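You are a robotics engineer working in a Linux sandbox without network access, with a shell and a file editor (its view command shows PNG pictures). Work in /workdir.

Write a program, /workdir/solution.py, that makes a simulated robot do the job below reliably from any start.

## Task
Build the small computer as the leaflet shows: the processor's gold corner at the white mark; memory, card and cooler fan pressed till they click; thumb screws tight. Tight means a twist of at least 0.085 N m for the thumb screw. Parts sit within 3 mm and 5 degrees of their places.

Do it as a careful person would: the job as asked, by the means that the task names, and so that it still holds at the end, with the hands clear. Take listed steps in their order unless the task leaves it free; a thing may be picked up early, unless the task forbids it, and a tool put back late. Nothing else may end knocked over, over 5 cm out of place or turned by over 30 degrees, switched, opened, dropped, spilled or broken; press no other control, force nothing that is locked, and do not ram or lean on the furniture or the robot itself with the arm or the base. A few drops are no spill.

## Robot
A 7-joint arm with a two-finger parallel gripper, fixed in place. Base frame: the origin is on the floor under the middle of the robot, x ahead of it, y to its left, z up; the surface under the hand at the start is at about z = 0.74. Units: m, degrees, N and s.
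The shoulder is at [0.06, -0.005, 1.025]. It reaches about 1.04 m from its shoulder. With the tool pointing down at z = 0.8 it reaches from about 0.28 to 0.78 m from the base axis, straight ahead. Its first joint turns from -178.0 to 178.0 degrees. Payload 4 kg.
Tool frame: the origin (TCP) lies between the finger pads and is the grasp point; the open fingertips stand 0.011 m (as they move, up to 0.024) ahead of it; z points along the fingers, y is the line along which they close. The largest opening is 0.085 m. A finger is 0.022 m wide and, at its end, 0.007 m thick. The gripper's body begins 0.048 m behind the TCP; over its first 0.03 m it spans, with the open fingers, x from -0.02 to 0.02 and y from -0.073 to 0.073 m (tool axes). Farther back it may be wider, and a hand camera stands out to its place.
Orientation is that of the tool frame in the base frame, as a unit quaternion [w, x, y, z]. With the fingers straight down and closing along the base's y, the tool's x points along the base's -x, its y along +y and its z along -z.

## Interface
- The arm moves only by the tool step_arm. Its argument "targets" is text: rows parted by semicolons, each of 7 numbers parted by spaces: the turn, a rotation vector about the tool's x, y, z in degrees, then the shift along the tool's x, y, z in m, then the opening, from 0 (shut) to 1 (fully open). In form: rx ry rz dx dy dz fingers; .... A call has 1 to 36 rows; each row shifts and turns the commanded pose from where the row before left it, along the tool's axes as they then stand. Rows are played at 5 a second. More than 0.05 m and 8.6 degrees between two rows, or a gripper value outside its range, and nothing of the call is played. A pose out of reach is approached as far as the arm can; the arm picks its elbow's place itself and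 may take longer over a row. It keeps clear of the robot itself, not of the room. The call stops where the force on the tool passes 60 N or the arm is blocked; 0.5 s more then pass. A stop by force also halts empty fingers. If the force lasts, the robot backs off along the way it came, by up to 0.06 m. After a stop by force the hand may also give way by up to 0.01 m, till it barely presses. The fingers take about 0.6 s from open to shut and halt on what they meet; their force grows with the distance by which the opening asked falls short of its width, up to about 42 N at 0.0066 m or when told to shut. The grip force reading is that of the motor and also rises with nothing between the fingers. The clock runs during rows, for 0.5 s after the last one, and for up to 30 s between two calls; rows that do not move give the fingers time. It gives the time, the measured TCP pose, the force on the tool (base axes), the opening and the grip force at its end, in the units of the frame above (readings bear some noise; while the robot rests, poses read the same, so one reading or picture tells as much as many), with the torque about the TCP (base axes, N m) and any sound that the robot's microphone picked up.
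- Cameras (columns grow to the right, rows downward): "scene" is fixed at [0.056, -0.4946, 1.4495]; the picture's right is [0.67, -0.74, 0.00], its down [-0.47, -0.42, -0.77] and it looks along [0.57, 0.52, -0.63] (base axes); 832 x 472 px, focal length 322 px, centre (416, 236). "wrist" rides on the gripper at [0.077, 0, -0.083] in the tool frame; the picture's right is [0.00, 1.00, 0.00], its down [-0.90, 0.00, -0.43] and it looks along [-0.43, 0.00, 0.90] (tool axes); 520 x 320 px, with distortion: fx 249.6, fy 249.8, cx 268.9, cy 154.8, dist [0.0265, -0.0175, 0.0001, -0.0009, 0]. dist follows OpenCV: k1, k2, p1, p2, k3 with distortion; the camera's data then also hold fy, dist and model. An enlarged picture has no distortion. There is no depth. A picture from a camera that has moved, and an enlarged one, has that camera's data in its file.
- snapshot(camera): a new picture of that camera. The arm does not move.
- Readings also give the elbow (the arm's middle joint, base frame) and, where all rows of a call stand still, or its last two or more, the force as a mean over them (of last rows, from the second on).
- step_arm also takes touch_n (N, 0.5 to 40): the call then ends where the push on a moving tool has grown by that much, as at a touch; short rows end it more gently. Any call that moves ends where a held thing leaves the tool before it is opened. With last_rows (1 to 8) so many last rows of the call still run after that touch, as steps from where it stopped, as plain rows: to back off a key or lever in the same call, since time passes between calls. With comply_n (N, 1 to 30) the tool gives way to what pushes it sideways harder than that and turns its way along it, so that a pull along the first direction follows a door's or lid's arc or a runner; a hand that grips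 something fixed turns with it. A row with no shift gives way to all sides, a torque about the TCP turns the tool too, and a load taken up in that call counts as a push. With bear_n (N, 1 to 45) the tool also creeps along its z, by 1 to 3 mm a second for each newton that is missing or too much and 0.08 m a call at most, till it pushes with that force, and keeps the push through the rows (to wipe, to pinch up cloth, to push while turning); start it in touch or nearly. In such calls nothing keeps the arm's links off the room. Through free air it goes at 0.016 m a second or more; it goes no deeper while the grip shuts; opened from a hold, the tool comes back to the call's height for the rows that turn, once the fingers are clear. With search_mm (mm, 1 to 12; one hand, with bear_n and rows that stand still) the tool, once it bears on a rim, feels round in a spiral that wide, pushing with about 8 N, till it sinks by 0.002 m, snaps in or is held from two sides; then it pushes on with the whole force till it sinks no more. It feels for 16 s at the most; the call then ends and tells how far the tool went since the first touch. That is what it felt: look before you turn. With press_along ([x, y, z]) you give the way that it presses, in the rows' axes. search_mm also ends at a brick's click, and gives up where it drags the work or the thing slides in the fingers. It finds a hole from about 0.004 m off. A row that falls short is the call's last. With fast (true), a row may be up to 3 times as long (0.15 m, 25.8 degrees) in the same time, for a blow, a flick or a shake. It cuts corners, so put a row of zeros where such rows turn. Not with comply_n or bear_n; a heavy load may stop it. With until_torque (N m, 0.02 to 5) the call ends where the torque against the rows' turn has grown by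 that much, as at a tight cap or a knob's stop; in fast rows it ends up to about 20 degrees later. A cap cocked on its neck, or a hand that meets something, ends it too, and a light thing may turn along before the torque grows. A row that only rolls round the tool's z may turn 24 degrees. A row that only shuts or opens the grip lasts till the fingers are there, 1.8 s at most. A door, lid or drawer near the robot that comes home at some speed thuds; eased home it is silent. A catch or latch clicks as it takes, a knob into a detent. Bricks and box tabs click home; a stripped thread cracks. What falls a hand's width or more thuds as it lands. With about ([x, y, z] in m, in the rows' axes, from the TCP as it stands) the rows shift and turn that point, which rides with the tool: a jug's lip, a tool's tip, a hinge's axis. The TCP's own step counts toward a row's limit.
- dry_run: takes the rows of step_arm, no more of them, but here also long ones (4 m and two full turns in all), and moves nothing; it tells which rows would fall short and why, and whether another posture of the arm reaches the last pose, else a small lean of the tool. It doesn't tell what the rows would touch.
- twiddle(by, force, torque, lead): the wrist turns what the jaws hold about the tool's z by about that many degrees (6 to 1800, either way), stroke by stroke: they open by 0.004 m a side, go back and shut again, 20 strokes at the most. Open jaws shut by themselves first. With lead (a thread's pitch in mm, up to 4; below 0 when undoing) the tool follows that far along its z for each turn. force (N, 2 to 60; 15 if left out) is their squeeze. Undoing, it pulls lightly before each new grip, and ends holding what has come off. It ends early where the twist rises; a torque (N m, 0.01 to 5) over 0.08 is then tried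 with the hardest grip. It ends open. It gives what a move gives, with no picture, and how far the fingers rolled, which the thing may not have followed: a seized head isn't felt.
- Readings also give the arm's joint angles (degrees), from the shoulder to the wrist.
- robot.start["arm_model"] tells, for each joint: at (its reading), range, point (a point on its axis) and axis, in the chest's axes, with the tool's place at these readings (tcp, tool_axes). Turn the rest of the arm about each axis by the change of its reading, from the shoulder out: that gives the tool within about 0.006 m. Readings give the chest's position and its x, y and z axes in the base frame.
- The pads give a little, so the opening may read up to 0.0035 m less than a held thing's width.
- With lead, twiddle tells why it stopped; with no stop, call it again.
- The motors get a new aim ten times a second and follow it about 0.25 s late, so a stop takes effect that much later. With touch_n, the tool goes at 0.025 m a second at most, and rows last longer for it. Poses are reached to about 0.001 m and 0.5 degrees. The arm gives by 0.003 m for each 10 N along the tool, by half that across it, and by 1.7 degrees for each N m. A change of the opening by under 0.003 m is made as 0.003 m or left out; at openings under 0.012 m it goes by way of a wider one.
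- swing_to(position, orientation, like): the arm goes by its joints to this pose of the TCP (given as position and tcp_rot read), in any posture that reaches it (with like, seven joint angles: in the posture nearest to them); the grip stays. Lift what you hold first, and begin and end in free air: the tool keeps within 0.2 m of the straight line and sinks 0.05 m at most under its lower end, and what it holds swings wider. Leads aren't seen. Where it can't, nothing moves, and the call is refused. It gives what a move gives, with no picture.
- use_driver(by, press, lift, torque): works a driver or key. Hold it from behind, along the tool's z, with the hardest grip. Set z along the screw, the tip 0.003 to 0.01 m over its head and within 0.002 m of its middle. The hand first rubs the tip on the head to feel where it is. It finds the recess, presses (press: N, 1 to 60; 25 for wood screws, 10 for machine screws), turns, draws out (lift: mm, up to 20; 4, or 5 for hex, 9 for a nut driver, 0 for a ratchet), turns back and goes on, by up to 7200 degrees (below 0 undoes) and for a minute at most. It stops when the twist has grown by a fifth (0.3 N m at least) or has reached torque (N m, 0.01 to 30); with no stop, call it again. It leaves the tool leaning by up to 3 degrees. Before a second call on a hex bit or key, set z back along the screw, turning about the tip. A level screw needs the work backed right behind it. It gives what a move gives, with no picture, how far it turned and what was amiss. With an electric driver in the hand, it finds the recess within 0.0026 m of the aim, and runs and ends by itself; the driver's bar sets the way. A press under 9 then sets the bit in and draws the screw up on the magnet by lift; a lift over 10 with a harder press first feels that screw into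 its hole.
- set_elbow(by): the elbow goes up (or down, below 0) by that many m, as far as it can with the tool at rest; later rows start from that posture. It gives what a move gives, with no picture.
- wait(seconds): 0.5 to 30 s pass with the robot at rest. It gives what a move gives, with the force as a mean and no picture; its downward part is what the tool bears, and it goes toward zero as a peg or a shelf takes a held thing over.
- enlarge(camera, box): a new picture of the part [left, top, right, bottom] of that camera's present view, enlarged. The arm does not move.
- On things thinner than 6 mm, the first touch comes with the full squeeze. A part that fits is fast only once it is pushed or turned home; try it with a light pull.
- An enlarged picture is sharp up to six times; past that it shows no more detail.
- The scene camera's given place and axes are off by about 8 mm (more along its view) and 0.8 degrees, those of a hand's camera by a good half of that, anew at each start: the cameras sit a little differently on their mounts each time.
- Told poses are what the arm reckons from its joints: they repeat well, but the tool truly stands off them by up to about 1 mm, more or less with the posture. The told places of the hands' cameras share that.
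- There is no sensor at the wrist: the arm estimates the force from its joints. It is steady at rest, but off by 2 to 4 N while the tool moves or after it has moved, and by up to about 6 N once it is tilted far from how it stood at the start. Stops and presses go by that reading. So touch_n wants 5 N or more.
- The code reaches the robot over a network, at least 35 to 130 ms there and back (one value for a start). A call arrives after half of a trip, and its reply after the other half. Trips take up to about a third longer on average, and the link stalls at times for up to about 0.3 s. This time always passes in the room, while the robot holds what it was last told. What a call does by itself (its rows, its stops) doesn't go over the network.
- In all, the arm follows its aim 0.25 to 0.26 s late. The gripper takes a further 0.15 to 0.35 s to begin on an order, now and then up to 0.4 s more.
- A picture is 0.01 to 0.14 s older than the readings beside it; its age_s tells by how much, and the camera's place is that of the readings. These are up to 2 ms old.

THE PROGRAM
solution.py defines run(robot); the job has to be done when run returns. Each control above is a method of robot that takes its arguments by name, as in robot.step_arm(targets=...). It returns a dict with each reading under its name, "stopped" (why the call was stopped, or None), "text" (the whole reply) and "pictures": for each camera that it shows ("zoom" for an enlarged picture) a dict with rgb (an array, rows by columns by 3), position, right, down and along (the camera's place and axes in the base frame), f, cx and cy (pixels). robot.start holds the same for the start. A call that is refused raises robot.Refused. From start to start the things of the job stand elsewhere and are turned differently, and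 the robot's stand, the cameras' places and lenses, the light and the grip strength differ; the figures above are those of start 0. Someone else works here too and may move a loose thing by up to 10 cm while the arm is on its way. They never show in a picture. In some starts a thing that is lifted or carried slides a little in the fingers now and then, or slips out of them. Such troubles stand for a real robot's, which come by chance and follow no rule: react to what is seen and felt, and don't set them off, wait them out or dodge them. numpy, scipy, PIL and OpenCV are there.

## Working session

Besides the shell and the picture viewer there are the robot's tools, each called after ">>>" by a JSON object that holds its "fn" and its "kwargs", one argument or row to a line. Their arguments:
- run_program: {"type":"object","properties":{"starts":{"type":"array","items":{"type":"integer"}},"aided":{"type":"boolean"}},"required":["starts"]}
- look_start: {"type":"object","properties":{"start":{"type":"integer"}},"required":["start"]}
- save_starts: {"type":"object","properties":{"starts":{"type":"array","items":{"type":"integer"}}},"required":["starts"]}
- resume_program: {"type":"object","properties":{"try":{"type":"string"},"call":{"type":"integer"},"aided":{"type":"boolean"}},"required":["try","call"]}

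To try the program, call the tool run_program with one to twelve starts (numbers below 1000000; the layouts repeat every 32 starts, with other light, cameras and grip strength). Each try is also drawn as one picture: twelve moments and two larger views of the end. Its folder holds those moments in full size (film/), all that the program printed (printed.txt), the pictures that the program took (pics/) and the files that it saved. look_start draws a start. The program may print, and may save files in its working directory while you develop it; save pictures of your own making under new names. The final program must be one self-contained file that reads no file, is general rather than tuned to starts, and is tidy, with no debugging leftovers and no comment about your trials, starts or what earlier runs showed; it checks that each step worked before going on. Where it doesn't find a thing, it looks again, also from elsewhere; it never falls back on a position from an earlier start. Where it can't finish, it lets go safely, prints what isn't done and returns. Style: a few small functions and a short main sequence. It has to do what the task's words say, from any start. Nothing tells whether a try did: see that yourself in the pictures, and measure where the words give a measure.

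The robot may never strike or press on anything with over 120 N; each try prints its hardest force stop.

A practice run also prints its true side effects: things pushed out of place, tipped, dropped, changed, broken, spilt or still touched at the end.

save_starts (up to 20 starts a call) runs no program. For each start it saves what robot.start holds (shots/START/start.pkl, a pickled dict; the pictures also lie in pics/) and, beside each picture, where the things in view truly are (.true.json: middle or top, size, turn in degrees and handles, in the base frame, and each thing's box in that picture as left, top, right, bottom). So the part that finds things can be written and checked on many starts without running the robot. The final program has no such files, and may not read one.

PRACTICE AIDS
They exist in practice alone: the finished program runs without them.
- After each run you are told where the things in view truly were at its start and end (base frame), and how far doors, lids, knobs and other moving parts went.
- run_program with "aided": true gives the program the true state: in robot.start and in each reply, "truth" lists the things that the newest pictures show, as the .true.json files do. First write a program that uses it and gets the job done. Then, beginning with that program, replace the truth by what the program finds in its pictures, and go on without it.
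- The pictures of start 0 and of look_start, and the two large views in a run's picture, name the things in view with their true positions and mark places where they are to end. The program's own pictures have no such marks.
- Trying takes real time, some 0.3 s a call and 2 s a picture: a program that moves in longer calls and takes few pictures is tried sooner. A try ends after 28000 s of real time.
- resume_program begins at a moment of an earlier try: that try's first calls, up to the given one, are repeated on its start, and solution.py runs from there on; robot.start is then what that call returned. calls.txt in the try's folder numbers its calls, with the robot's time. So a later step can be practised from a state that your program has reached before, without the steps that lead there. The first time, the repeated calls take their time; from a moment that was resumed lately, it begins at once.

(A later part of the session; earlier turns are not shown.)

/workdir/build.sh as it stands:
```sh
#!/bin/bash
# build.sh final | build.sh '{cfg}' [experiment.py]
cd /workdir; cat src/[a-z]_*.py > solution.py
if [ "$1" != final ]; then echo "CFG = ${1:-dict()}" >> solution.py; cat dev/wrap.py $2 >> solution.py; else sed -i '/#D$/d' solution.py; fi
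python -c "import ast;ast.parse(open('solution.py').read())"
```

```bash
cd /workdir && cat src/g_lost.py; cat dev/wrap.py; cat dev/ov.sh dev/fs.sh dev/cl.sh
```

```text
# ---------------------------------------------------------------- finding a part that fell

Aspects = namedtuple("Aspects", "directions spots normals shades area points across length")
HUES = np.array([[1 / 3, 1 / 3, 1 / 3], [1, -1, 0], [0.5, 0.5, -1]], np.float32).T
QUARTER_TURNS = np.array([frame(0, 0, 0, *turn) for turn in Rotation.create_group("O").as_rotvec(degrees=True)])
SAMPLES, UNKNOWN_SHADE = 120, 8.0


def palette_of(name):
    return np.unique([solid.colour for solid in KINDS[name].solids], axis=0)


@lru_cache(None)
def aspects_of(name):
    """How a part looks from many directions: spots on its faces and points on its edges, about its middle."""
    solids = placed(KINDS[name].solids, frame(*-middle_of(KINDS[name].solids)))
    picks, aspects = np.arange(SAMPLES) * 0.618034 % 1, []
    for k, height in enumerate(np.linspace(-0.995, 0.995, 200)):
        camera = frame(rz=137.508 * k) @ frame(ry=np.degrees(np.arccos(height))) @ frame(rz=23) @ frame(z=400, rx=180)
        view = plain_view(camera, norm(corners(solids), axis=1).max())
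        seen = view.pixels(corners(solids, inv(camera)))
        rays = view.rays(pixel_grid(seen.min(0), seen.max(0), 50))
        depth, colour, normal = trace([(solids, frame())], camera, rays)
        hits, line = np.flatnonzero(depth < np.inf), outline(view, solids, frame(), spacing=5)
        apart = np.sort(np.unique(np.round(line.points @ camera[:3, :2] / 2), axis=0, return_index=True)[1])
        some, few = (indices[(picks * len(indices)).astype(int)] for indices in (hits, apart))
        shades = norm(colour[some, None] / shading(normal[some, None]) - palette_of(name), axis=2).argmin(1)
        aspects.append((-camera[:3, 2], moved(camera, rays[some] * depth[some, None]).T, normal[some].T, shades,
                        len(hits) * np.ptp(seen, axis=0).prod(), line.points[few].T, camera[:3, :2] @ line.across[few].T, len(apart)))
    aspects = Aspects(*(np.array(field, np.float32) for field in zip(*aspects)))
    return aspects._replace(area=aspects.area / aspects.area.max(), length=aspects.length / aspects.length.max())


def shade_of(rgb):
    """Brightness and two measures of hue, in a scale where a change of light is a shift."""
    return np.log(np.asarray(rgb, np.float32) + 20) @ HUES


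def likelihood(seen, usual, spread):
    return 1 / spread.prod(-1) / (1 + (((seen - usual) / spread) ** 2).sum(-1) / 5) ** 4


def leeway(shade):
    return np.r_[0.22, [0.025 + 0.12 * norm(shade[1:])] * 2]


def explained(seen, colour, clear):
    """How well each pixel goes with the others that should show the same known surface."""
    usual, spread, surfaces = shade_of(colour), np.zeros(seen.shape), colour.round() @ [1, 500, 250000]
    for surface in np.unique(surfaces):
        these = surfaces == surface
        shade = usual[these][0]
        misses = seen[these & clear] - shade
        misses = np.r_[misses[norm(misses / leeway(shade), axis=1) < 3], np.outer([-1, 0, 1] * 10, leeway(shade))]
        usual[these] += np.median(misses, 0)
        spread[these] = 1.5 * np.median(abs(misses - np.median(misses, 0)), 0) + [0.03, 0.01, 0.01]
    return np.max([likelihood(seen, np.roll(usual, shift, (0, 1)), np.roll(spread, shift, (0, 1)))
                   for shift in product((-1, 0, 1), repeat=2)], 0)


class Clues:
    """The edges in a picture, and where it shows one of a part's colours rather than the things known to be there."""

    def __init__(self, picture, name, things):
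        self.picture, self.aspects = picture, aspects_of(name)
        columns, rows = np.array(picture.rgb.shape[1::-1]) // 2
        rays = picture.rays(np.stack(np.meshgrid(range(columns), range(rows)), -1).reshape(-1, 2) * 2 + 0.5)
        depth, colour, _ = (np.reshape(field, (rows, columns, -1)) for field in trace(things, picture.pose, rays))
        hidden = trace(picture.blockers, picture.pose, rays)[0].reshape(rows, columns) <= depth[..., 0]
        clear = cv2.dilate(hidden.astype(np.uint8), None, iterations=2, borderValue=1) == 0
        self.depth = np.where(clear, cv2.dilate(depth, None) + 4, 0)
        rgb = picture.rgb[:2 * rows, :2 * columns]
        seen = shade_of(cv2.resize(rgb, (columns, rows), interpolation=cv2.INTER_AREA))
        seen -= np.median((seen - shade_of(colour))[clear], 0)
        known = explained(seen, colour, clear) + UNKNOWN_SHADE
        self.gains = np.array([np.clip(np.log(likelihood(seen, shade, leeway(shade)) / known) / 2, -1, 1) * clear
                               for colour in palette_of(name) for shade in shade_of([0.55 * colour, colour])], np.float32)
        self.edges = edge_field(np.log(cv2.GaussianBlur(rgb, (0, 0), 0.6) + 30))

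    def blur(self, width):
        """Spreads the clues over so many mm."""
        pixels = max(width * self.picture.focal / 700, 0.4)
        self.colours = np.array([cv2.GaussianBlur(gain, (0, 0), pixels) for gain in self.gains])
        self.field = cv2.GaussianBlur(self.edges, (0, 0), pixels) * np.sqrt(1 + pixels)

    def spots(self, views, points):
        """The rows and columns where points appear, and whether they are in sight."""
        points = views[:, :3, :3] @ points + views[:, :3, 3:]
        u, v = (np.clip((points[:, k] / points[:, 2] * self.picture.focal + self.picture.centre[k] + 0.5) / 2, 0, side - 1).astype(int)
                for k, side in enumerate(self.depth.shape[::-1]))
        return v, u, points[:, 2] < self.depth[v, u]

    def scores(self, poses, count, lenience):
        """How much better the picture is explained with the part's middle in each pose, by so many of its points."""
        views, aspects = (inv(self.picture.pose) @ poses).astype(np.float32), self.aspects
        k = (np.einsum("nji,nj->ni", views[:, :3, :3], -views[:, :3, 3]) @ aspects.directions.T).argmax(1)
        v, u, shows = self.spots(views, aspects.spots[k, :, :count])
        lit = (poses[:, 2:3, :3].astype(np.float32) @ aspects.normals[k, :, :count])[:, 0] > 0.6
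        colours = (self.colours[2 * aspects.shades[k, :count].astype(int) + lit, v, u] + lenience) * shows
        v, u, shows = self.spots(views, aspects.points[k, :, :count])
        x, y = np.moveaxis(views[:, :2, :3] @ aspects.across[k, :, :count], 1, 0)
        edges = (self.field[v, u, 0] * (x * x - y * y) + self.field[v, u, 1] * 2 * x * y) * shows
        return colours.mean(1) * aspects.area[k] + 2 * (1 - lenience) * edges.mean(1) * aspects.length[k]


class Ground:
    """The height of what a part may rest on, round a point. Into its own stand the part may also sink."""

    def __init__(self, things, stand, point, radius):
        self.low, side = point[:2] - radius, int(radius)
        rays = np.c_[pixel_grid([-radius / 1e6] * 2, [radius / 1e6] * 2, side) * [1, -1], np.ones(side ** 2)]
        firm = [([solid for solid in solids if all(solid is not other for other in stand)], pose) for solids, pose in things]
        under, over = (np.maximum(1e6 - trace(some, frame(*point[:2], 1e6, rx=180), rays)[0], TABLE_Z).reshape(side, side)
                       for some in (firm, things))
        self.under, self.over = cv2.erode(under, None), cv2.dilate(over, None, iterations=2)

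    def settled(self, poses, points):
        """The poses, raised or lowered so that the points neither sink into the ground nor float over it."""
        spots = poses[:, :3, :3] @ points.T + poses[:, :3, 3:]
        u, v = (np.clip((spots[:, k] - self.low[k]) / 2, 0, len(self.under) - 1).astype(int) for k in (0, 1))
        poses[:, 2, 3] += np.clip(0, (self.under[v, u] - spots[:, 2]).max(1) - 2, (self.over[v, u] - spots[:, 2]).max(1) + 2)
        return poses


def varied(poses, shifts, turns):
    poses = poses.copy()
    poses[:, :3, :3] = Rotation.from_rotvec(turns, degrees=True).as_matrix() @ poses[:, :3, :3]
    poses[:, :3, 3] += shifts
    return poses


def likely_poses(name, pictures, things, fellows, last, radius=170):
    """The poses round its last one, and off its fellows' middles, in which a part best explains the pictures."""
    solids, random = KINDS[name].solids, np.random.default_rng(0)
    middle, sides = frame(*middle_of(solids)), np.ptp(extent(solids), axis=0)
    size = np.sqrt(np.sort(sides)[1:].prod()) * 1.5
    strides = np.array([(sides + size) / 4, 75 * size / np.sqrt(sides @ sides - sides ** 2)])
    last, outside = last @ middle, corners(solids, inv(middle))
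    clues = [Clues(picture, name, things) for picture in pictures]
    ground = Ground(things, KINDS[name].stand, last[:3, 3], radius + size)
    feet = np.r_[aspects_of(name).spots[::3, :, 7], outside[np.unique((random.normal(size=(200, 3)) @ outside.T).argmax(1))]]

    def rate(poses, width):
        for clue in clues:
            clue.blur(width * size / 2)
        batches = [ground.settled(batch, feet) for batch in np.array_split(poses, 1 + len(poses) // 500)]
        scores = [np.mean([clue.scores(batch, 40 if width > 0.1 else SAMPLES, max(6 * width - 0.3, 0)) for clue in clues], 0)
                  for batch in batches]
        return np.concatenate(scores) - sum(norm(poses[:, :3, 3] - fellow, axis=1) < 8 for fellow in fellows)

    def climb(poses, widths, share):
        """Improves each pose by ever smaller random steps, going on with a share of them each time."""
        for width in np.geomspace(*widths, 20):
            tries = np.repeat(poses, 24, 0)
            steps = random.normal(size=(len(tries), 2, 3)) * random.choice([0, 0.5, 1.5], (len(tries), 2, 3)) * width * strides
            steps[::24] = 0
            tries = varied(tries, *np.einsum("nij,nkj->kni", tries[:, :3, :3], steps))
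            scores = rate(tries, width).reshape(-1, 24)
            order = np.argsort(-scores.max(1))[:int(share * len(poses)) + 1]
            poses, scores = tries[24 * order + scores.argmax(1)[order]], scores.max(1)[order]
        return distinct(name, poses[scores > scores[0] - 0.4]), scores[0]

    count = 50000
    anyhow = varied(QUARTER_TURNS[random.integers(24, size=count)], last[:3, 3] + random.uniform(-radius, radius, (count, 3)),
                    random.normal(size=(count, 3)) * random.choice([2, 25], (count, 1)))
    anyhow = varied(anyhow, 0, random.uniform(-180, 180, (count, 1)) * [0, 0, 1])
    alike = varied(np.tile(last, (count // 4, 1, 1)), *random.standard_t(3, (2, count // 4, 3)) * [[[10]], [[5]]])
    twins = [turn for turn in QUARTER_TURNS if np.allclose(extent(solids, turn @ inv(middle)), extent(solids, inv(middle)), 0.4)]
    seeds = [pose @ turn for poses, keep, width in ((anyhow, 350, 0.2), (alike, 50, 0.06))
             for pose in climb(poses[np.argsort(-rate(poses, width))[:keep]], (width, 0.025), 0.89)[0][:2] for turn in twins]
    poses, score = climb(np.array(seeds * 4), (0.06, 0.006), 1)
    return [pose @ inv(middle) for pose in poses[:10]], score


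def turn_between(name, pose, other):
    """By how many degrees two poses of a part differ."""
    return min(norm(offsets(inv(other) @ pose @ turn)[3:]) for turn in turns_of(name))


def distinct(name, poses):
    chosen = []
    for pose in poses:
        if all(turn_between(name, pose, other) > 20 or norm((pose - other)[:3, 3]) > 10 for other in chosen):
            chosen.append(pose)
    return chosen


def colour_gains(picture, solids, poses, things):
    """For each of a part's possible poses, the area that it explains better than the known things do, and all that it covers."""
    seen = np.concatenate([corners(solids, inv(picture.pose) @ pose) for pose in poses])
    low, high = picture.pixels(seen).min(0), picture.pixels(seen).max(0)
    pixels = pixel_grid(low - 20, high + 20, 160)
    pixels = pixels[picture.inside(pixels, 1)]
    pixels = pixels[trace(picture.blockers, picture.pose, picture.rays(pixels))[0] > seen[:, 2].min()]
    if len(pixels) < 500:
        return np.zeros((2, len(poses)))
    depth, behind, _ = trace(things, picture.pose, picture.rays(pixels))
    depths, colours, _ = map(np.array, zip(*(trace([(solids, pose)], picture.pose, picture.rays(pixels)) for pose in poses)))
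    shades = shade_of(sampled(cv2.GaussianBlur(picture.rgb, (0, 0), 0.8), pixels[None])[0])
    misses = shades - shade_of([behind, *np.where((depths < depth)[..., None], colours, behind)])
    misses = np.minimum((((misses - np.median(misses, (0, 1))) / [0.7, 0.2, 0.2]) ** 2).sum(2), 1).sum(1)
    return np.array([misses[0] - misses[1:], (depths < depth).sum(1)]) * (high - low + 40).prod() * (seen[:, 2].mean() / picture.focal / 160) ** 2


def best_pose(name, pictures, things, poses, last):
    """Of a part's possible poses, the one that close pictures bear out best, in doubt the one most like its last.

    Also gives the share of its edges, and that of its area, which speak for it.
    """
    solids = KINDS[name].solids
    middle, sides = frame(*middle_of(solids)), np.ptp(extent(solids), axis=0)
    spread = [2, 2, 2, *230 / np.sqrt(sides @ sides - sides ** 2)]
    poses, matches = zip(*(fit(pictures, solids, pose, spread, things, pose @ middle) for pose in poses))
    gains, areas = np.mean([colour_gains(picture, solids, poses, things) for picture in pictures], 0)
    _dbg.append((gains, areas, np.array(matches), poses))  #D
    merits = gains - [turn_between(name, pose, last) / 30 for pose in poses]
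    best = np.argmax(np.where(np.array(matches) > max(matches) - 0.12, merits, -np.inf))
    again = fit(pictures, solids, poses[best], spread, things, poses[best] @ middle)
    return *max(again, (poses[best], matches[best]), key=lambda result: result[1]), gains[best] / (areas[best] + 1)


def at_rest(name, pose):
    """The pose, made level if it nearly is, and brought to the table, the case's floor or the stand if it is nearly there."""
    if name == "thumb screw":
        pose = pose @ frame(rz=np.degrees(np.arctan2(-pose[2, 1], -pose[2, 0])))
    kind, axis = KINDS[name], pose[:3, abs(pose[2, :3]).argmax()]
    middle, tilt = extent(kind.solids, pose).mean(0), np.degrees(np.cross(axis, [0, 0, np.sign(axis[2])]))
    pose = frame(*middle, *tilt * (norm(tilt) < 2)) @ frame(*-middle) @ pose
    levels = np.array([TABLE_Z, FLOOR_Z, TABLE_Z + extent(kind.solids, kind.seats[0])[0, 2]])
    gap = min(levels - extent(kind.solids, pose)[0, 2], key=abs)
    return raised(pose, gap * (abs(gap) < 2))


def look_round(bench, point, radius):
    """Pictures of the space round a point from several sides."""
    arm, pictures = bench.arm, []
    here = frame(*point, rz=bearing(point))
    arm.go(raised(arm.tool, np.clip(LOOK_Z - arm.tool[2, 3], 0, 60)), rest=0)
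    arm.opening = FULL_OPENING
    for offset in ((0, -170, 0), (-130, 0, 0), (0, 170, 0), (70, 0, 0)):
        spot = np.clip(moved(inv(bench.case) @ here, offset), [-420, -230, -8], [520, 100, -8])
        bench.travel(view_pose(moved(bench.case, spot), point), rest=3)
        pictures.append(arm.look(corners([box(-radius, radius, -radius, radius, -20, 20, GREY)], here), 0))
        pictures[-1].blockers.append((LEAFLET_SPACE, bench.leaflet))
    return pictures


def find_lost(bench, name):
    """Looks for a part that is loose, where it last was and then all over the bench, and notes it as a lot."""
    solids, things = KINDS[name].solids, [*bench.things()[:-1], (TABLE_TOP, bench.case)]
    middle, radius = middle_of(solids), norm(np.ptp(extent(solids), axis=0)) / 2
    fellows, last = [moved(pose, middle) for pose in bench.poses_of(name)], moved(bench.lost, middle)
    elsewhere = sorted(moved(bench.case, [(*spot, 17) for spot in SURVEY_SPOTS]), key=lambda spot: norm(spot - last))
    for spot in [np.r_[last[:2], TABLE_Z + 25], *elsewhere]:
        wide = look_round(bench, spot, 140)
        poses, score = likely_poses(name, wide, things, fellows, frame(*spot - last) @ bench.lost)
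        note("   likely", len(poses), score)  #D
        if score > 0.45:
            close = look_round(bench, moved(poses[0], middle), radius + 15)
            poses += [bench.lost] * int(norm(moved(poses[0], middle) - last) < 20)
            pose, match, share = best_pose(name, close, things, poses, bench.lost)
            note("   share", share)  #D
            _dump(bench, name, wide, close, pose, match)  #D
            if match > 0.3 and match * share > 0.06:
                bench.lost, ground = None, frame(*pose[:2, 3], TABLE_Z)
                bench.lots.insert(0, Lot(name, ground, [inv(ground) @ at_rest(name, pose)]))
                return
    raise Trouble("it was not found")


def locate(bench, name):
    """The lot that holds the next part of this kind. One that is missing from the kit is looked for as a loose one."""
    if bench.lost is not None:
        find_lost(bench, name)
    lot = next(lot for lot in bench.lots if lot.name == name and lot.seats)
    known = lot.pose
    for shift in ((0, 0), (60, -50), (-50, 50), (30, 80)):
        if lot.pose is None:
            survey(bench, shift)
        if lot.loose or lot.pose is not None and inspect(bench, lot):
            return lot
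    lot.pose, bench.lost = known, (bench.case if known is None else known) @ lot.seats.pop()
    return locate(bench, name)




# ======== DEV ONLY ========
import os, sys, time, pickle, traceback, inspect as _insp, json
np.set_printoptions(suppress=True, linewidth=220, precision=2)
cv2.setNumThreads(1)
_L = {'f': None, 'n': 0, 'pic': 0, 'truth': {}, 't': 0}
_dbg = []
def note(*a):
    if _L['f'] is None: _L['f'] = open('log.txt', 'w')
    print(*[np.round(x, 2) if isinstance(x, (float, np.ndarray, np.floating)) else x for x in a], file=_L['f'], flush=True)
_fit = fit
def fit(pictures, solids, pose, spread, around=(), pivot=None):
    t = time.process_time(); q, m = _fit(pictures, solids, pose, spread, around, pivot); who = _insp.stack(0)[1].function
    if who.startswith('<'): who = _insp.stack(0)[2].function
    _L['pic'] += 1
    if who != 'best_pose': note('   fit#%d' % _L['pic'], who, 'd', offsets(inv(pose) @ q), 'm', m, 'cpu %.1f' % (time.process_time() - t))
    if who not in ('survey', 'confirm', 'sight_pads', 'best_pose'):
        ims, pks = [], []; tup = lambda S: [tuple(s) for s in S]
        for p in pictures:
            l = outline(p, solids, q, around, 6); im = p.rgb[..., ::-1].astype(np.uint8).copy()
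            if len(l.points):
                uv = p.pixels(moved(inv(p.pose) @ q, l.points)); g, w = edge_gaps(l, uv, 1.2)
                for u, k in zip(uv, w): cv2.circle(im, (int(u[0] * 16), int(u[1] * 16)), 13, (0, 255, 0) if k > .4 else (255, 0, 255), -1, cv2.LINE_AA, 4)
            ims.append(cv2.resize(im, (520, 320))); pk = dict(p.__dict__); pk['rgb'] = p.rgb.astype(np.uint8); pk['blockers'] = [(tup(S), w) for S, w in p.blockers]; pks.append(pk)
        os.makedirs('fits', exist_ok=True); cv2.imwrite('fits/%03d.jpg' % _L['pic'], np.hstack(ims))
        pickle.dump((pks, tup(solids), pose, spread, [(tup(S), w) for S, w in around], q, m), open('fits/%03d.pkl' % _L['pic'], 'wb'))
    return q, m
_ce = colour_errors
def colour_errors(*a):
    e = _ce(*a); note('   colour_errors', e); return e
_pg = plan_move
def plan_move(bench, step, lot, seat, moves):
    t = time.process_time(); p = _pg(bench, step, lot, seat, moves); h = p.step.host
    note('   plan', h if isinstance(h, str) else ('STAND' if h.stand else 'TABLE', p.step.place[2, :3].round(1)), 'hold', p.hold[:3, 3], p.hold[:3, 2], 'lean %.0f %.0f' % (lean_of(lot.pose @ seat @ p.hold), lean_of(bench.goal(p.step) @ p.hold)), np.array(p[3:]), 'cost %.0f' % p.cost, 'cpu %.1f' % (time.process_time() - t)); return p
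NAMES={'mainboard':'small mainboard','power unit':'slim power unit','memory':'blue memory module','thumb screw':'thumb screw','cooler fan':'cooler fan','processor':'new processor','cage':'twin drive cage','drive':'small hard drive','card':'network card','heatsink':'small heatsink','case fan':'white case fan'}
def _pk(p):
    d = dict(p.__dict__); d['rgb'] = p.rgb.astype(np.uint8); d['blockers'] = [([tuple(s) for s in S], w) for S, w in p.blockers]; return d
def _true(name, near):
    for n in sorted(_L['truth'], reverse=True)[:6]:
        c = [t for t in _L['truth'][n] if t['name'] == NAMES[name]]
        if c: return sorted(c, key=lambda t: (t['tilt'] < 5 and any(norm(1000 * np.array(t['centre']) - q) < 6 for q in _L.get('known', ())), norm(1000 * np.array(t['centre'][:2]) - near[:2])))[0]
def _draw(p, solids, q, around=()):
    l = outline(p, solids, q, around, 5); im = p.rgb[..., ::-1].astype(np.uint8).copy()
    if len(l.points):
        uv = p.pixels(moved(inv(p.pose) @ q, l.points)); g, w = edge_gaps(l, uv, 1.2)
        for u, k in zip(uv, w): cv2.circle(im, (int(u[0] * 16), int(u[1] * 16)), 13, (0, 255, 0) if k > .4 else (255, 0, 255), -1, cv2.LINE_AA, 4)
    return cv2.resize(im, (520, 320))
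def _dump(bench, name, wide, close, pose, match):
    S = KINDS[name].solids; c = moved(pose, extent(S).mean(0)); _L['dump'] = _L.get('dump', 0) + 1; t = _true(name, c)
    note('   FOUND', _L['dump'], name, moved(inv(bench.case), c).round(0), 'up', pose[2, :3].round(2), 'm', match, t and ('true off', (1000 * np.array(t['centre']) - c).round(1), 'tilt', t['tilt'], round(np.degrees(np.arccos(pose[2, 2]))), 'yaw', t['yaw'], round(yaw_of(pose))))
    cv2.imwrite('found%02d.jpg' % _L['dump'], np.hstack([_draw(p, S, pose, bench.things()[:-1]) for p in close[:2]]))
    pickle.dump(dict(name=name, lost=bench.lost, wide=[_pk(p) for p in wide], near=[_pk(p) for p in close], truth=t, case=bench.case, pose=pose, things=[([tuple(s) for s in S], w) for S, w in bench.things()]), open('lost%02d.pkl' % _L['dump'], 'wb'))
_fl = find_lost
def find_lost(bench, name):
    _save(bench, _L['k'] - 1, 'find%02d.pkl' % (_L.get('dump', 0) + 1)); note('   SEARCH', _L.get('dump', 0) + 1, 'after call', _L['n']); return _fl(bench, name)
class Spy:
    def __init__(s, robot): s.robot = robot; s.start = robot.start; s.Refused = robot.Refused
    def __getattr__(s, name):
        def call(**k):
            who = [f.function for f in _insp.stack(0)[2:8]]
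            r = getattr(s.robot, name)(**k); _L['n'] += 1
            for t in r.get('truth') or []: _L['truth'].setdefault(_L['n'], []).append({a: b for a, b in t.items() if 'box' not in a})
            if 'position' in r:
                _L['t'] = r.get('time', _L['t']); extra = {a: b for a, b in k.items() if a not in ('targets', 'position', 'orientation', 'like', 'press_along')}
                odd = [l for l in r['text'].split('\n') if not l.split(':')[0] in ('time', 'position', 'tcp_rot', 'wrist_force', 'moment', 'gripper_width', 'grasp_force', 'joint angles', 'elbow', 'chest position', 'chest axes')]
                note('  c%d' % _L['n'], '%.0fs' % _L['t'], name if name != 'step_arm' else '<'.join(w for w in who[1:4]), len(k.get('targets', '').split(';')), extra or '', 1000 * np.array(r['position']), 'F', r['wrist_force'], 'M', r['moment'], 'w %.1f' % (1000 * r['gripper_width']), 'g', r['grasp_force'], 'j3,7', r['joint angles'][2::4], ('STOP ' + str(r['stopped'])) if r['stopped'] else '', ' | '.join(odd)[:600])
            return r
        return call
def _save(bench, k, file=None):
    a = bench.arm
    pickle.dump(dict(k=k, n=_L['n'], camera=a.camera, mount=a.mount, lens=a.lens, opening=a.opening,
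                     bench={key: v for key, v in bench.__dict__.items() if key not in ('arm', 'built', 'lots', 'load')}, lots=[(l.name, l.pose, l.seats, not l.loose) for l in bench.lots], built=[(n, p) for n, _, p in bench.built]), open(file or 'state%02d.pkl' % k, 'wb'))
_prepare, _install = prepare, install
def prepare(robot):
    if CFG.get('resume'):
        st = pickle.load(open(CFG['resume'], 'rb')); a = Arm.__new__(Arm); a.robot, a.clicked = robot, False
        a.read(robot.wait(seconds=0.5)); a.camera, a.mount, a.lens, a.opening = st['camera'], st['mount'], st['lens'], st['opening']
        bench = Bench(a, None); bench.lots = []
        for n, p, seats, kit in st['lots']: l = Lot(n, p, None if kit or 'lost' not in st['bench'] else seats); l.seats = seats; bench.lots.append(l)
        bench.__dict__.update(st['bench']); bench.case[2, 3] = FLOOR_Z; bench.built = [(n, CASE if n == 'case' else KINDS[n].solids, p) for n, p in st['built']]
        _L['n'] += st['n']; del STEPS[:st['k']]; _L['k'] = st['k']
    else:
        bench = _prepare(robot); _L['k'] = 0
        note('mount', offsets(bench.arm.mount), 'case', offsets(bench.case), 'leaflet', offsets(inv(bench.case) @ bench.leaflet))
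        for l in bench.lots: note('  lot', l.name, None if l.pose is None else offsets(l.pose)[[0, 1, 5]])
    if 'count' in CFG: del STEPS[CFG['count']:]
    return bench
def install(bench, step):
    if _L['k'] in CFG.get('skip', ()): _L['k'] += 1; return
    _L['name'] = step.name; _save(bench, _L['k']); note('== step', _L['k'], step.name, 'after call', _L['n'], 'cpu %.0f' % time.process_time()); _L['k'] += 1
    r = _install(bench, step); _save(bench, _L['k']); return r
_run = run
def run(robot):
    t = time.time(); note('keys', list(robot.start))
    try: _run(Spy(robot))
    except Exception as e:
        note(traceback.format_exc()); print('EXC', repr(e), 'step', _L.get('k'))
    note('END real %.0f cpu %.0f' % (time.time() - t, time.process_time())); pickle.dump(_L['truth'], open('truth.pkl', 'wb'))
#!/bin/bash
# ov.sh RUN [from] [to]: overview of plans, finds and troubles
sed -n "/== step ${2:-0} /,\$p" runs/$1/log.txt | sed "/== step ${3:-99} /q" | grep -e "== step" -e "   plan" -e FOUND -e TROUBLE -e "GAVE UP" -e likely -e "^END" -e Error | sed -e 's/  */ /g' -e 's/-0\. /0 /g;s/-0\.\]/0]/g' -e 's/array//g' -e "s/[(),']//g" -e 's/\[ /[/g' -e 's/\. / /g;s/\.\]/]/g' | cut -c1-${4:-150}
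#!/bin/bash
# fs.sh RUNPREFIX: unusual stops
for f in runs/$1*/log.txt; do grep "STOP" $f | grep -v -e "as much as was asked" -e "left the tool" -e "torque asked" | sed -e 's/j3,7 \[[^]]*\]//' -e 's/M \[[^]]*\]//' -e 's/joints allow.*//' -e 's/  */ /g' -e "s|^|$(echo $f | sed 's/.*start//;s/.log.txt//')|" | cut -c1-${2:-230}; done
#!/bin/bash
# cl.sh RUN from to [width]: calls in a range
awk -v a=$2 -v b=$3 '/^  c[0-9]+ /{n=substr($1,2)+0} n>=a && n<=b' runs/$1/log.txt | sed -e 's/mean force: \[[^]]*\] *|* *//' -e 's/|* *stops so far.*//' -e 's/joints allow a turn about the tool.s z of: \[[^]]*\]//g' -e 's/j3,7 \[[^]]*\]//' -e 's/the force on the tool changed by as much as was asked.*/TOUCH/g' -e 's/| stopped in.*//' -e 's/ M \[[^]]*\]//' -e 's/ cpu [0-9.]*$//' -e "s/<install//g;s/<move_part//;s/<build_in//" -e 's/-0\. /0 /g;s/-0\.\]/0]/g' -e 's/  */ /g;s/,//g' -e "s/{'touch_n': \([0-9]*\)}/t\1/" | cut -c1-${4:-135}
```

```bash
cd /workdir && ./build.sh 'dict(tight=True)' dev/e8.py && echo built
```

```text
built
```

>>> {"fn": "run_program", "kwargs": {
  "starts": [7,3,11,13,14,16,17,18],
  "aided": true
}}

```text
start 7: the program ran to its end; ended at 1599 s after 586 calls; force stops 0; side effects: none; picture: runs/031_start7/film.png
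truly, at the start (base frame, m): small mainboard middle [0.289, 0.627, 0.768], turned -41.0 degrees; new processor middle [0.267, 0.325, 0.756], turned -59.0 degrees; small heatsink middle [0.262, 0.451, 0.757], turned 126.0 degrees; slim power unit middle [0.73, -0.054, 0.761], turned 173.0 degrees; twin drive cage middle [0.684, 0.193, 0.763], turned 115.0 degrees; small hard drive middle [0.821, 0.258, 0.78], turned -53.0 degrees; small hard drive middle [0.842, 0.231, 0.78], turned -53.0 degrees; white case fan middle [0.555, 0.016, 0.77], turned -29.0 degrees; thumb screw middle [0.353, 0.279, 0.763], turned -61.0 degrees; thumb screw middle [0.374, 0.243, 0.763], turned -61.0 degrees; thumb screw middle [0.394, 0.206, 0.763], turned -61.0 degrees; cooler fan middle [0.091, 0.518, 0.747], turned 79.0 degrees; blue memory module middle [0.59, 0.062, 0.76], turned -44.0 degrees; blue memory module middle [0.612, 0.085, 0.76], turned -44.0 degrees; network card middle [0.426, 0.15, 0.769], turned -43.0 degrees; card stand middle [0.425, 0.159, 0.746], turned 47.0 degrees
truly, at the end (base frame, m): small mainboard middle [0.462, 0.426, 0.77], turned -45.0 degrees; small heatsink middle [0.484, 0.43, 0.782], turned -45.0 degrees; slim power unit middle [0.604, 0.302, 0.769], turned -45.0 degrees; twin drive cage middle [0.556, 0.35, 0.779], turned -45.0 degrees; small hard drive middle [0.559, 0.372, 0.794], turned -45.0 degrees; small hard drive middle [0.577, 0.353, 0.794], turned -45.0 degrees; white case fan middle [0.484, 0.278, 0.778], turned -45.0 degrees; thumb screw middle [0.513, 0.306, 0.765], turned -47.0 degrees; thumb screw middle [0.547, 0.403, 0.765], turned -25.0 degrees; thumb screw middle [0.353, 0.426, 0.765], turned -77.0 degrees; cooler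 fan middle [0.484, 0.43, 0.801], turned 45.0 degrees; blue memory module middle [0.439, 0.395, 0.775], turned -45.0 degrees; blue memory module middle [0.423, 0.38, 0.776], turned -45.0 degrees; network card middle [0.445, 0.497, 0.784], turned -45.0 degrees; small computer case middle [0.503, 0.372, 0.775], turned -45.0 degrees; leaflet middle [0.677, 0.566, 0.873], turned -39.0 degrees

start 3: the program ran to its end; ended at 1590 s after 546 calls; force stops 0; side effects: none; picture: runs/031_start3/film.png
truly, at the start (base frame, m): small mainboard middle [0.254, 0.658, 0.768], turned -41.0 degrees; new processor middle [0.188, 0.381, 0.756], turned -25.0 degrees; small heatsink middle [0.165, 0.515, 0.757], turned 174.0 degrees; slim power unit middle [0.644, 0.361, 0.761], turned -134.0 degrees; twin drive cage middle [0.713, 0.221, 0.763], turned -59.0 degrees; small hard drive middle [0.796, 0.176, 0.78], turned -12.0 degrees; small hard drive middle [0.829, 0.169, 0.78], turned -12.0 degrees; white case fan middle [0.596, -0.063, 0.77], turned -47.0 degrees; thumb screw middle [0.307, 0.289, 0.763], turned -60.0 degrees; thumb screw middle [0.328, 0.253, 0.763], turned -60.0 degrees; thumb screw middle [0.349, 0.217, 0.763], turned -60.0 degrees; cooler fan middle [0.054, 0.664, 0.747], turned 8.0 degrees; blue memory module middle [0.529, 0.077, 0.76], turned -74.0 degrees; blue memory module middle [0.56, 0.086, 0.76], turned -74.0 degrees; network card middle [0.373, 0.144, 0.769], turned -33.0 degrees; small computer case middle [0.433, 0.372, 0.775], turned -45.0 degrees
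truly, at the end (base frame, m): small mainboard middle [0.391, 0.427, 0.77], turned -45.0 degrees; small heatsink middle [0.414, 0.43, 0.782], turned -45.0 degrees; slim power unit middle [0.534, 0.303, 0.769], turned -45.0 degrees; twin drive cage middle [0.485, 0.351, 0.779], turned -45.0 degrees; small hard drive middle [0.488, 0.37, 0.794], turned -45.0 degrees; small hard drive middle [0.506, 0.352, 0.794], turned -45.0 degrees; white case fan middle [0.414, 0.279, 0.778], turned -45.0 degrees; thumb screw middle [0.442, 0.306, 0.765], turned -77.0 degrees; thumb screw middle [0.477, 0.404, 0.765], turned -51.0 degrees; thumb screw middle [0.283, 0.427, 0.765], turned -53.0 degrees; cooler fan middle [0.414, 0.43, 0.801], turned -45.0 degrees; blue memory module middle [0.368, 0.396, 0.775], turned -45.0 degrees; blue memory module middle [0.353, 0.38, 0.775], turned -45.0 degrees; network card middle [0.375, 0.498, 0.784], turned -46.0 degrees; small computer case middle [0.433, 0.372, 0.775], turned -45.0 degrees; screw stand middle [0.328, 0.253, 0.748], turned -60.0 degrees

start 11: the program ran to its end; ended at 1567 s after 578 calls; force stops 0; side effects: none; picture: runs/031_start11/film.png
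truly, at the start (base frame, m): small mainboard middle [0.643, 0.429, 0.768], turned -85.0 degrees; new processor middle [0.471, 0.298, 0.756], turned -64.0 degrees; small heatsink middle [0.48, 0.443, 0.757], turned 163.0 degrees; slim power unit middle [0.67, -0.052, 0.761], turned -85.0 degrees; twin drive cage middle [0.653, -0.162, 0.763], turned -90.0 degrees; small hard drive middle [0.712, -0.232, 0.78], turned -76.0 degrees; small hard drive middle [0.72, -0.265, 0.78], turned -76.0 degrees; white case fan middle [0.587, -0.286, 0.77], turned -94.0 degrees; thumb screw middle [0.457, 0.116, 0.763], turned -92.0 degrees; cooler fan middle [0.495, 0.528, 0.747], turned -89.0 degrees; blue memory module middle [0.462, -0.094, 0.76], turned -102.0 degrees; blue memory module middle [0.493, -0.101, 0.76], turned -102.0 degrees; network card middle [0.42, 0.046, 0.769], turned -128.0 degrees; memory stand middle [0.478, -0.098, 0.746], turned -102.0 degrees; drive stand middle [0.716, -0.248, 0.751], turned 14.0 degrees; card stand middle [0.429, 0.047, 0.746], turned -38.0 degrees
truly, at the end (base frame, m): small mainboard middle [0.629, 0.225, 0.77], turned -90.0 degrees; small heatsink middle [0.646, 0.211, 0.782], turned -90.0 degrees; slim power unit middle [0.641, 0.036, 0.769], turned -90.0 degrees; twin drive cage middle [0.641, 0.105, 0.779], turned -90.0 degrees; small hard drive middle [0.657, 0.117, 0.794], turned -90.0 degrees; small hard drive middle [0.658, 0.092, 0.794], turned -90.0 degrees; white case fan middle [0.539, 0.104, 0.778], turned 90.0 degrees; thumb screw middle [0.579, 0.104, 0.765], turned -119.0 degrees; thumb screw middle [0.673, 0.148, 0.765], turned -125.0 degrees; thumb screw middle [0.552, 0.302, 0.765], turned -104.0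 degrees; cooler fan middle [0.646, 0.211, 0.801], turned -180.0 degrees; blue memory module middle [0.59, 0.219, 0.776], turned -90.0 degrees; blue memory module middle [0.569, 0.219, 0.775], turned -90.0 degrees; network card middle [0.667, 0.287, 0.784], turned -90.0 degrees; small computer case middle [0.619, 0.157, 0.775], turned -90.0 degrees; screw stand middle [0.458, 0.157, 0.748], turned -93.0 degrees

start 13: the program ran to its end; ended at 1443 s after 506 calls; force stops 1, the hardest at 60 N; side effects: none; picture: runs/031_start13/film.png
truly, at the start (base frame, m): small mainboard middle [0.566, 0.285, 0.768], turned -114.0 degrees; new processor middle [0.372, 0.139, 0.756], turned -100.0 degrees; small heatsink middle [0.3, 0.216, 0.757], turned -178.0 degrees; slim power unit middle [0.51, -0.263, 0.761], turned 87.0 degrees; twin drive cage middle [0.453, -0.435, 0.763], turned 125.0 degrees; small hard drive middle [0.636, -0.341, 0.78], turned -66.0 degrees; small hard drive middle [0.65, -0.372, 0.78], turned -66.0 degrees; white case fan middle [0.792, -0.393, 0.77], turned -72.0 degrees; thumb screw middle [0.331, 0.013, 0.763], turned -105.0 degrees; thumb screw middle [0.32, -0.028, 0.763], turned -105.0 degrees; thumb screw middle [0.309, -0.068, 0.763], turned -105.0 degrees; cooler fan middle [0.384, 0.353, 0.747], turned -75.0 degrees; blue memory module middle [0.365, -0.29, 0.76], turned -102.0 degrees; blue memory module middle [0.396, -0.297, 0.76], turned -102.0 degrees; network card middle [0.34, -0.145, 0.769], turned -85.0 degrees; processor rest middle [0.372, 0.139, 0.747], turned -100.0 degrees
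truly, at the end (base frame, m): small mainboard middle [0.529, 0.025, 0.77], turned -90.0 degrees; small heatsink middle [0.548, 0.011, 0.782], turned -90.0 degrees; slim power unit middle [0.542, -0.163, 0.769], turned -90.0 degrees; twin drive cage middle [0.541, -0.095, 0.779], turned -90.0 degrees; small hard drive middle [0.557, -0.083, 0.794], turned -90.0 degrees; small hard drive middle [0.557, -0.107, 0.794], turned -90.0 degrees; white case fan middle [0.439, -0.095, 0.778], turned 90.0 degrees; thumb screw middle [0.479, -0.096, 0.765], turned -122.0 degrees; thumb screw middle [0.573, -0.052, 0.765], turned -94.0 degrees; thumb screw middle [0.451, 0.102, 0.765], turned -94.0 degrees; cooler fan middle [0.547, 0.011, 0.801], turned -90.0 degrees; blue memory module middle [0.491, 0.019, 0.775], turned -90.0 degrees; blue memory module middle [0.469, 0.019, 0.775], turned -90.0 degrees; network card middle [0.567, 0.087, 0.784], turned -90.0 degrees; small computer case middle [0.519, -0.043, 0.775], turned -90.0 degrees; card stand middle [0.345, -0.138, 0.746], turned 5.0 degrees

start 14: the program ran to its end; ended at 1701 s after 609 calls; force stops 1, the hardest at 60 N; side effects: none; picture: runs/031_start14/film.png
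truly, at the start (base frame, m): small mainboard middle [0.176, 0.659, 0.768], turned -79.0 degrees; new processor middle [0.209, 0.377, 0.756], turned -80.0 degrees; small heatsink middle [0.046, 0.534, 0.757], turned -43.0 degrees; slim power unit middle [0.594, 0.259, 0.761], turned -71.0 degrees; twin drive cage middle [0.78, 0.087, 0.763], turned 153.0 degrees; small hard drive middle [0.607, 0.07, 0.78], turned -49.0 degrees; small hard drive middle [0.63, 0.044, 0.78], turned -49.0 degrees; white case fan middle [0.513, -0.005, 0.77], turned 89.0 degrees; thumb screw middle [0.253, 0.278, 0.763], turned -26.0 degrees; thumb screw middle [0.291, 0.26, 0.763], turned -26.0 degrees; thumb screw middle [0.329, 0.242, 0.763], turned -26.0 degrees; cooler fan middle [0.128, 0.429, 0.747], turned 20.0 degrees; blue memory module middle [0.492, 0.12, 0.76], turned -49.0 degrees; blue memory module middle [0.516, 0.141, 0.76], turned -49.0 degrees; network card middle [0.358, 0.177, 0.769], turned -46.0 degrees; memory stand middle [0.504, 0.131, 0.746], turned -49.0 degrees
truly, at the end (base frame, m): small mainboard middle [0.356, 0.462, 0.77], turned -45.0 degrees; small heatsink middle [0.379, 0.465, 0.782], turned -45.0 degrees; slim power unit middle [0.499, 0.338, 0.769], turned -45.0 degrees; twin drive cage middle [0.45, 0.386, 0.779], turned -45.0 degrees; small hard drive middle [0.454, 0.406, 0.794], turned -45.0 degrees; small hard drive middle [0.471, 0.389, 0.794], turned -45.0 degrees; white case fan middle [0.379, 0.313, 0.778], turned -45.0 degrees; thumb screw middle [0.247, 0.462, 0.765], turned -21.0 degrees; thumb screw middle [0.442, 0.439, 0.765], turned -23.0 degrees; thumb screw middle [0.407, 0.342, 0.765], turned -15.0 degrees; cooler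 fan middle [0.379, 0.465, 0.801], turned -45.0 degrees; blue memory module middle [0.333, 0.431, 0.775], turned -45.0 degrees; blue memory module middle [0.318, 0.416, 0.775], turned -45.0 degrees; network card middle [0.34, 0.533, 0.784], turned -45.0 degrees; small computer case middle [0.398, 0.407, 0.775], turned -45.0 degrees; screw stand middle [0.291, 0.26, 0.748], turned -26.0 degrees

start 16: the program ran to its end; ended at 1379 s after 493 calls; force stops 0; side effects: none; picture: runs/031_start16/film.png
truly, at the start (base frame, m): small mainboard middle [0.252, 0.663, 0.768], turned -40.0 degrees; new processor middle [0.233, 0.362, 0.756], turned -50.0 degrees; small heatsink middle [0.188, 0.493, 0.757], turned 157.0 degrees; slim power unit middle [0.701, 0.283, 0.761], turned -41.0 degrees; twin drive cage middle [0.651, 0.049, 0.763], turned 131.0 degrees; small hard drive middle [0.829, 0.25, 0.78], turned -56.0 degrees; small hard drive middle [0.848, 0.222, 0.78], turned -56.0 degrees; white case fan middle [0.824, 0.086, 0.77], turned -113.0 degrees; thumb screw middle [0.304, 0.327, 0.763], turned -63.0 degrees; thumb screw middle [0.323, 0.29, 0.763], turned -63.0 degrees; thumb screw middle [0.343, 0.252, 0.763], turned -63.0 degrees; cooler fan middle [0.055, 0.578, 0.747], turned 21.0 degrees; blue memory module middle [0.584, 0.151, 0.76], turned -23.0 degrees; blue memory module middle [0.597, 0.18, 0.76], turned -23.0 degrees; network card middle [0.429, 0.182, 0.769], turned -65.0 degrees; processor rest middle [0.233, 0.362, 0.747], turned -50.0 degrees
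truly, at the end (base frame, m): small mainboard middle [0.427, 0.462, 0.77], turned -45.0 degrees; small heatsink middle [0.45, 0.464, 0.782], turned 135.0 degrees; slim power unit middle [0.569, 0.338, 0.769], turned -45.0 degrees; twin drive cage middle [0.521, 0.386, 0.779], turned -45.0 degrees; small hard drive middle [0.523, 0.406, 0.794], turned -45.0 degrees; small hard drive middle [0.541, 0.388, 0.794], turned -45.0 degrees; white case fan middle [0.449, 0.314, 0.778], turned -45.0 degrees; thumb screw middle [0.477, 0.342, 0.765], turned -75.0 degrees; thumb screw middle [0.512, 0.439, 0.765], turned -71.0 degrees; cooler fan middle [0.45, 0.464, 0.801], turned -45.0 degrees; blue memory module middle [0.404, 0.431, 0.775], turned -45.0 degrees; blue memory module middle [0.389, 0.415, 0.775], turned -45.0 degrees; network card middle [0.41, 0.533, 0.784], turned -45.0 degrees; small computer case middle [0.468, 0.407, 0.775], turned -45.0 degrees; leaflet middle [0.685, 0.608, 0.873], turned -48.0 degrees; card stand middle [0.432, 0.191, 0.746], turned 24.0 degrees

start 17: the program ran to its end; ended at 1583 s after 584 calls; force stops 0; side effects: none; picture: runs/031_start17/film.png
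truly, at the start (base frame, m): small mainboard middle [0.279, 0.68, 0.768], turned -50.0 degrees; new processor middle [0.257, 0.346, 0.756], turned -19.0 degrees; small heatsink middle [0.141, 0.52, 0.757], turned 67.0 degrees; slim power unit middle [0.753, -0.01, 0.761], turned 151.0 degrees; twin drive cage middle [0.664, 0.249, 0.763], turned 73.0 degrees; small hard drive middle [0.74, 0.169, 0.78], turned -48.0 degrees; small hard drive middle [0.763, 0.144, 0.78], turned -48.0 degrees; white case fan middle [0.698, 0.046, 0.77], turned 39.0 degrees; thumb screw middle [0.351, 0.336, 0.763], turned -45.0 degrees; thumb screw middle [0.381, 0.306, 0.763], turned -45.0 degrees; thumb screw middle [0.41, 0.276, 0.763], turned -45.0 degrees; cooler fan middle [0.011, 0.595, 0.747], turned -19.0 degrees; blue memory module middle [0.569, 0.131, 0.76], turned -26.0 degrees; blue memory module middle [0.583, 0.16, 0.76], turned -26.0 degrees; network card middle [0.42, 0.172, 0.769], turned -62.0 degrees; screw stand middle [0.381, 0.306, 0.748], turned -45.0 degrees
truly, at the end (base frame, m): small mainboard middle [0.427, 0.463, 0.77], turned -45.0 degrees; small heatsink middle [0.449, 0.466, 0.782], turned 135.0 degrees; slim power unit middle [0.569, 0.338, 0.769], turned -45.0 degrees; twin drive cage middle [0.521, 0.386, 0.779], turned -45.0 degrees; small hard drive middle [0.523, 0.406, 0.794], turned -45.0 degrees; small hard drive middle [0.542, 0.39, 0.794], turned -45.0 degrees; white case fan middle [0.448, 0.314, 0.778], turned -45.0 degrees; thumb screw middle [0.512, 0.439, 0.765], turned -52.0 degrees; thumb screw middle [0.318, 0.463, 0.765], turned -20.0 degrees; thumb screw middle [0.477, 0.342, 0.765], turned -47.0 degrees; cooler fan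 middle [0.449, 0.466, 0.801], turned -45.0 degrees; blue memory module middle [0.404, 0.431, 0.776], turned -45.0 degrees; blue memory module middle [0.389, 0.416, 0.775], turned -45.0 degrees; network card middle [0.41, 0.533, 0.784], turned -45.0 degrees; small computer case middle [0.468, 0.408, 0.775], turned -45.0 degrees; screw stand middle [0.381, 0.306, 0.748], turned -45.0 degrees

start 18: the program ran to its end; ended at 1392 s after 502 calls; force stops 0; side effects: none; picture: runs/031_start18/film.png
truly, at the start (base frame, m): small mainboard middle [0.215, 0.641, 0.768], turned -18.0 degrees; new processor middle [0.197, 0.319, 0.756], turned -38.0 degrees; small heatsink middle [0.091, 0.486, 0.757], turned 123.0 degrees; slim power unit middle [0.58, 0.29, 0.761], turned -42.0 degrees; twin drive cage middle [0.675, -0.02, 0.763], turned 47.0 degrees; small hard drive middle [0.729, 0.162, 0.78], turned -24.0 degrees; small hard drive middle [0.76, 0.148, 0.78], turned -24.0 degrees; white case fan middle [0.407, 0.088, 0.77], turned -151.0 degrees; thumb screw middle [0.294, 0.305, 0.763], turned -64.0 degrees; thumb screw middle [0.313, 0.267, 0.763], turned -64.0 degrees; thumb screw middle [0.331, 0.23, 0.763], turned -64.0 degrees; cooler fan middle [-0.017, 0.583, 0.747], turned 67.0 degrees; blue memory module middle [0.498, 0.128, 0.76], turned -33.0 degrees; blue memory module middle [0.516, 0.155, 0.76], turned -33.0 degrees; network card middle [0.369, 0.166, 0.769], turned -36.0 degrees; screw stand middle [0.313, 0.267, 0.748], turned -64.0 degrees
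truly, at the end (base frame, m): small mainboard middle [0.357, 0.462, 0.77], turned -45.0 degrees; small heatsink middle [0.379, 0.465, 0.782], turned 135.0 degrees; slim power unit middle [0.499, 0.337, 0.769], turned -45.0 degrees; twin drive cage middle [0.45, 0.386, 0.779], turned -45.0 degrees; small hard drive middle [0.454, 0.406, 0.794], turned -45.0 degrees; small hard drive middle [0.47, 0.389, 0.794], turned -45.0 degrees; white case fan middle [0.378, 0.313, 0.778], turned 135.0 degrees; thumb screw middle [0.407, 0.342, 0.765], turned -78.0 degrees; thumb screw middle [0.442, 0.439, 0.765], turned -75.0 degrees; thumb screw middle [0.247, 0.462, 0.765], turned -22.0 degrees; cooler fan middle [0.379, 0.465, 0.801], turned 45.0 degrees; blue memory module middle [0.334, 0.431, 0.776], turned -45.0 degrees; blue memory module middle [0.318, 0.415, 0.775], turned -45.0 degrees; network card middle [0.34, 0.533, 0.784], turned -45.0 degrees; small computer case middle [0.398, 0.407, 0.775], turned -45.0 degrees; screw stand middle [0.313, 0.267, 0.748], turned -64.0 degrees
```

```bash
cd /workdir; for s in 7 3 11 13 14 16 17 18; do echo "--- $s"; dev/ov.sh 031_start$s 0 99 130 | grep -v -e "^ plan [a-z]" | awk '/== step/{h=$0; next} {if(h)print h; h=""; print}' | head -24; done; dev/fs.sh 031 | head
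```

```text
--- 7
== step 1 thumb screw after call 66 cpu 32
TROUBLE Slippedit slipped out of the fingers call 80
 likely 2 1.33
 FOUND 1 thumb screw [-145 -67 22] up [-0.02 0.01 1 ] m 0.38 true off [0.7 -0.3 -1.1] tilt 0 1 yaw -60.0 -53
== step 10 cage after call 417 cpu 116
 plan TABLE [0 0 1] hold [0 -20 46.71] [0 0 -1] lean 0 0 [42 22 0 54] cost 20 cpu 1.0
 likely 2 2.18
 FOUND 2 cage [-262 -138 15] up [0 0 1] m 0.64 true off [1  0.5 0.1] tilt 0 0 yaw 70.0 70
== step 14 drive after call 557 cpu 180
END real 1659 cpu 187
--- 3
== step 3 processor after call 123 cpu 41
TROUBLE Slippedit slipped out of the fingers call 134
 likely 4 1.66
 FOUND 1 processor [-54 30 17] up [0.02 0.01 1 ] m 0.54 true off [1.1 -0.9 0.7] tilt 0 1 yaw -22.0 -23
== step 6 card after call 231 cpu 89
TROUBLE Slippedit slipped out of the fingers call 242
 likely 3 0.81
 FOUND 2 card [121 -202 21] up [-0.07 0 1 ] m 0.61 true off [1  0.1 0.4] tilt 4 4 yaw -32.0 -31
== step 14 drive after call 519 cpu 171
END real 1614 cpu 178
--- 11
== step 9 power unit after call 371 cpu 84
TROUBLE Slippedit slipped out of the fingers call 380
 likely 1 1.65
 FOUND 1 power unit [207 51 12] up [-0.01 0 1 ] m 0.85 true off [0.1 -1.5 0.5] tilt 0 0 yaw -87.0 -86
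TROUBLE Troubleit is not where it was call 403
 likely 2 1.2
 FOUND 2 power unit [202 151 12] up [-0.01 0 1 ] m 0.91 true off [0.8 -1.9 0.9] tilt 0 0 yaw -86.0 -86
== step 14 drive after call 552 cpu 171
END real 1614 cpu 179
--- 13
== step 14 drive after call 481 cpu 126
END real 1492 cpu 133
--- 14
== step 14 drive after call 474 cpu 129
TROUBLE Troubleit does not sit in its place call 498
 likely 10 0.53
 FOUND 1 drive [65 39 44] up [-0.02 0 1 ] m 0.55 true off [-0.9 -0.8 1.8] tilt 0 1 yaw -45.0 -45
 plan TABLE [0 0 1] hold [7.2 1.15 84.65] [-0.35 0.19 -0.92] lean 23 23 [14.48 10 5.1 17.48] cost 44 cpu 6.8
 likely 2 1.84
 FOUND 2 drive [302 41 -4] up [-1 0 -0.02] m 0.8 true off [-2.1 0  1 ] tilt 90 91 yaw 119.0 108
 plan TABLE [0 -1 0] hold [-14.01 -3.88 35 ] [0.71 0.71 0 ] lean 45 45 [70 8.5 0 82 ] cost 56 cpu 1.9
 likely 2 1.13
 FOUND 3 drive [-262 -160 41] up [0 -1 0] m 0.57 true off [0.3 -0.4 1.4] tilt 90 90 yaw 130.0 130
END real 1748 cpu 220
--- 16
== step 14 drive after call 466 cpu 126
END real 1406 cpu 134
--- 17
== step 3 processor after call 126 cpu 40
TROUBLE Slippedit slipped out of the fingers call 138
 likely 4 1.69
 FOUND 1 processor [-110 -180 8] up [0 0 1] m 0.64 true off [0.3 0.3 -0.3] tilt 0 0 yaw -25.0 -25
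== step 14 drive after call 554 cpu 153
END real 1677 cpu 160
--- 18
== step 14 drive after call 474 cpu 126
END real 1462 cpu 134
11 c442 1150s lower<insert<insert 4 {'bear_n': 10, 'search_mm': 3} [629.2 36.2 785.8] F [-0.6, 1.4, 0.5] w 56.1 g 39.5 STOP stopped in row 4: it sank and bears again, or is held from two sides; the commanded pose is now the measur
11 c569 1555s lower<insert<insert 4 {'bear_n': 10, 'search_mm': 3} [656.1 93.8 845.8] F [-2.2, 0.3, -0.9] w 9.5 g 40.0 STOP stopped in row 4: it sank and bears again, or is held from two sides; the commanded pose is now the measur
13 c342 949s shift<press<press_from_above 7 [467.7 18.2 814.7] F [0.6, 2.0, 0.2] w 0.0 g 36.5 STOP stopped in row 2: the force on the tool passed its limit at 60 N (the readings are from after the stop); the commanded pose is now 
14 c338 939s shift<press<press_from_above 7 [318.3 416.6 814.9] F [-0.2, 0.0, 3.9] w 0.0 g 38.5 STOP stopped in row 4: the force on the tool passed its limit at 60 N (the readings are from after the stop); the commanded pose is no
17 c339 975s lower<insert<insert 4 {'bear_n': 10, 'search_mm': 3} [405.7 429.1 808.6] F [-0.6, 0.6, 0.1] w 4.8 g 45.3 STOP stopped in row 4: it sank and bears again, or is held from two sides; the commanded pose is now the measure
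17 c575 1571s lower<insert<insert 4 {'bear_n': 10, 'search_mm': 3} [540.4 387.7 846. ] F [-2.1, -1.7, 2.6] w 9.5 g 48.6 STOP stopped in row 4: it sank and bears again, or is held from two sides; the commanded pose is now the measu
```

```bash
cd /workdir && for s in 7 3 11 13 14 16 17 18; do awk '/== step/{k=$3} /^travel/{printf "%s:%s ", k, $2}' runs/031_start$s/log.txt; echo; done
```

```text
1:0.14 2:0.14 6:2.12 8:0.99 11:0.14 
1:0.21 2:0.14 6:2.12 7:0.85 11:0.14 
1:0.09 2:0.1 6:2.1 7:1.39 8:0.9 11:0.2 
1:0.2 2:0.2 5:2.6 7:0.8 8:0.7 11:0.2 
1:0.12 2:0.14 6:1.49 7:0.71 8:0.78 11:0.14 
1:0.1 2:0.14 5:2.69 11:0.14 
1:0.19 2:0.14 6:1.27 7:0.92 11:0.14 
1:0.1 2:0.14 6:1.48 7:0.99 11:0.14 
```

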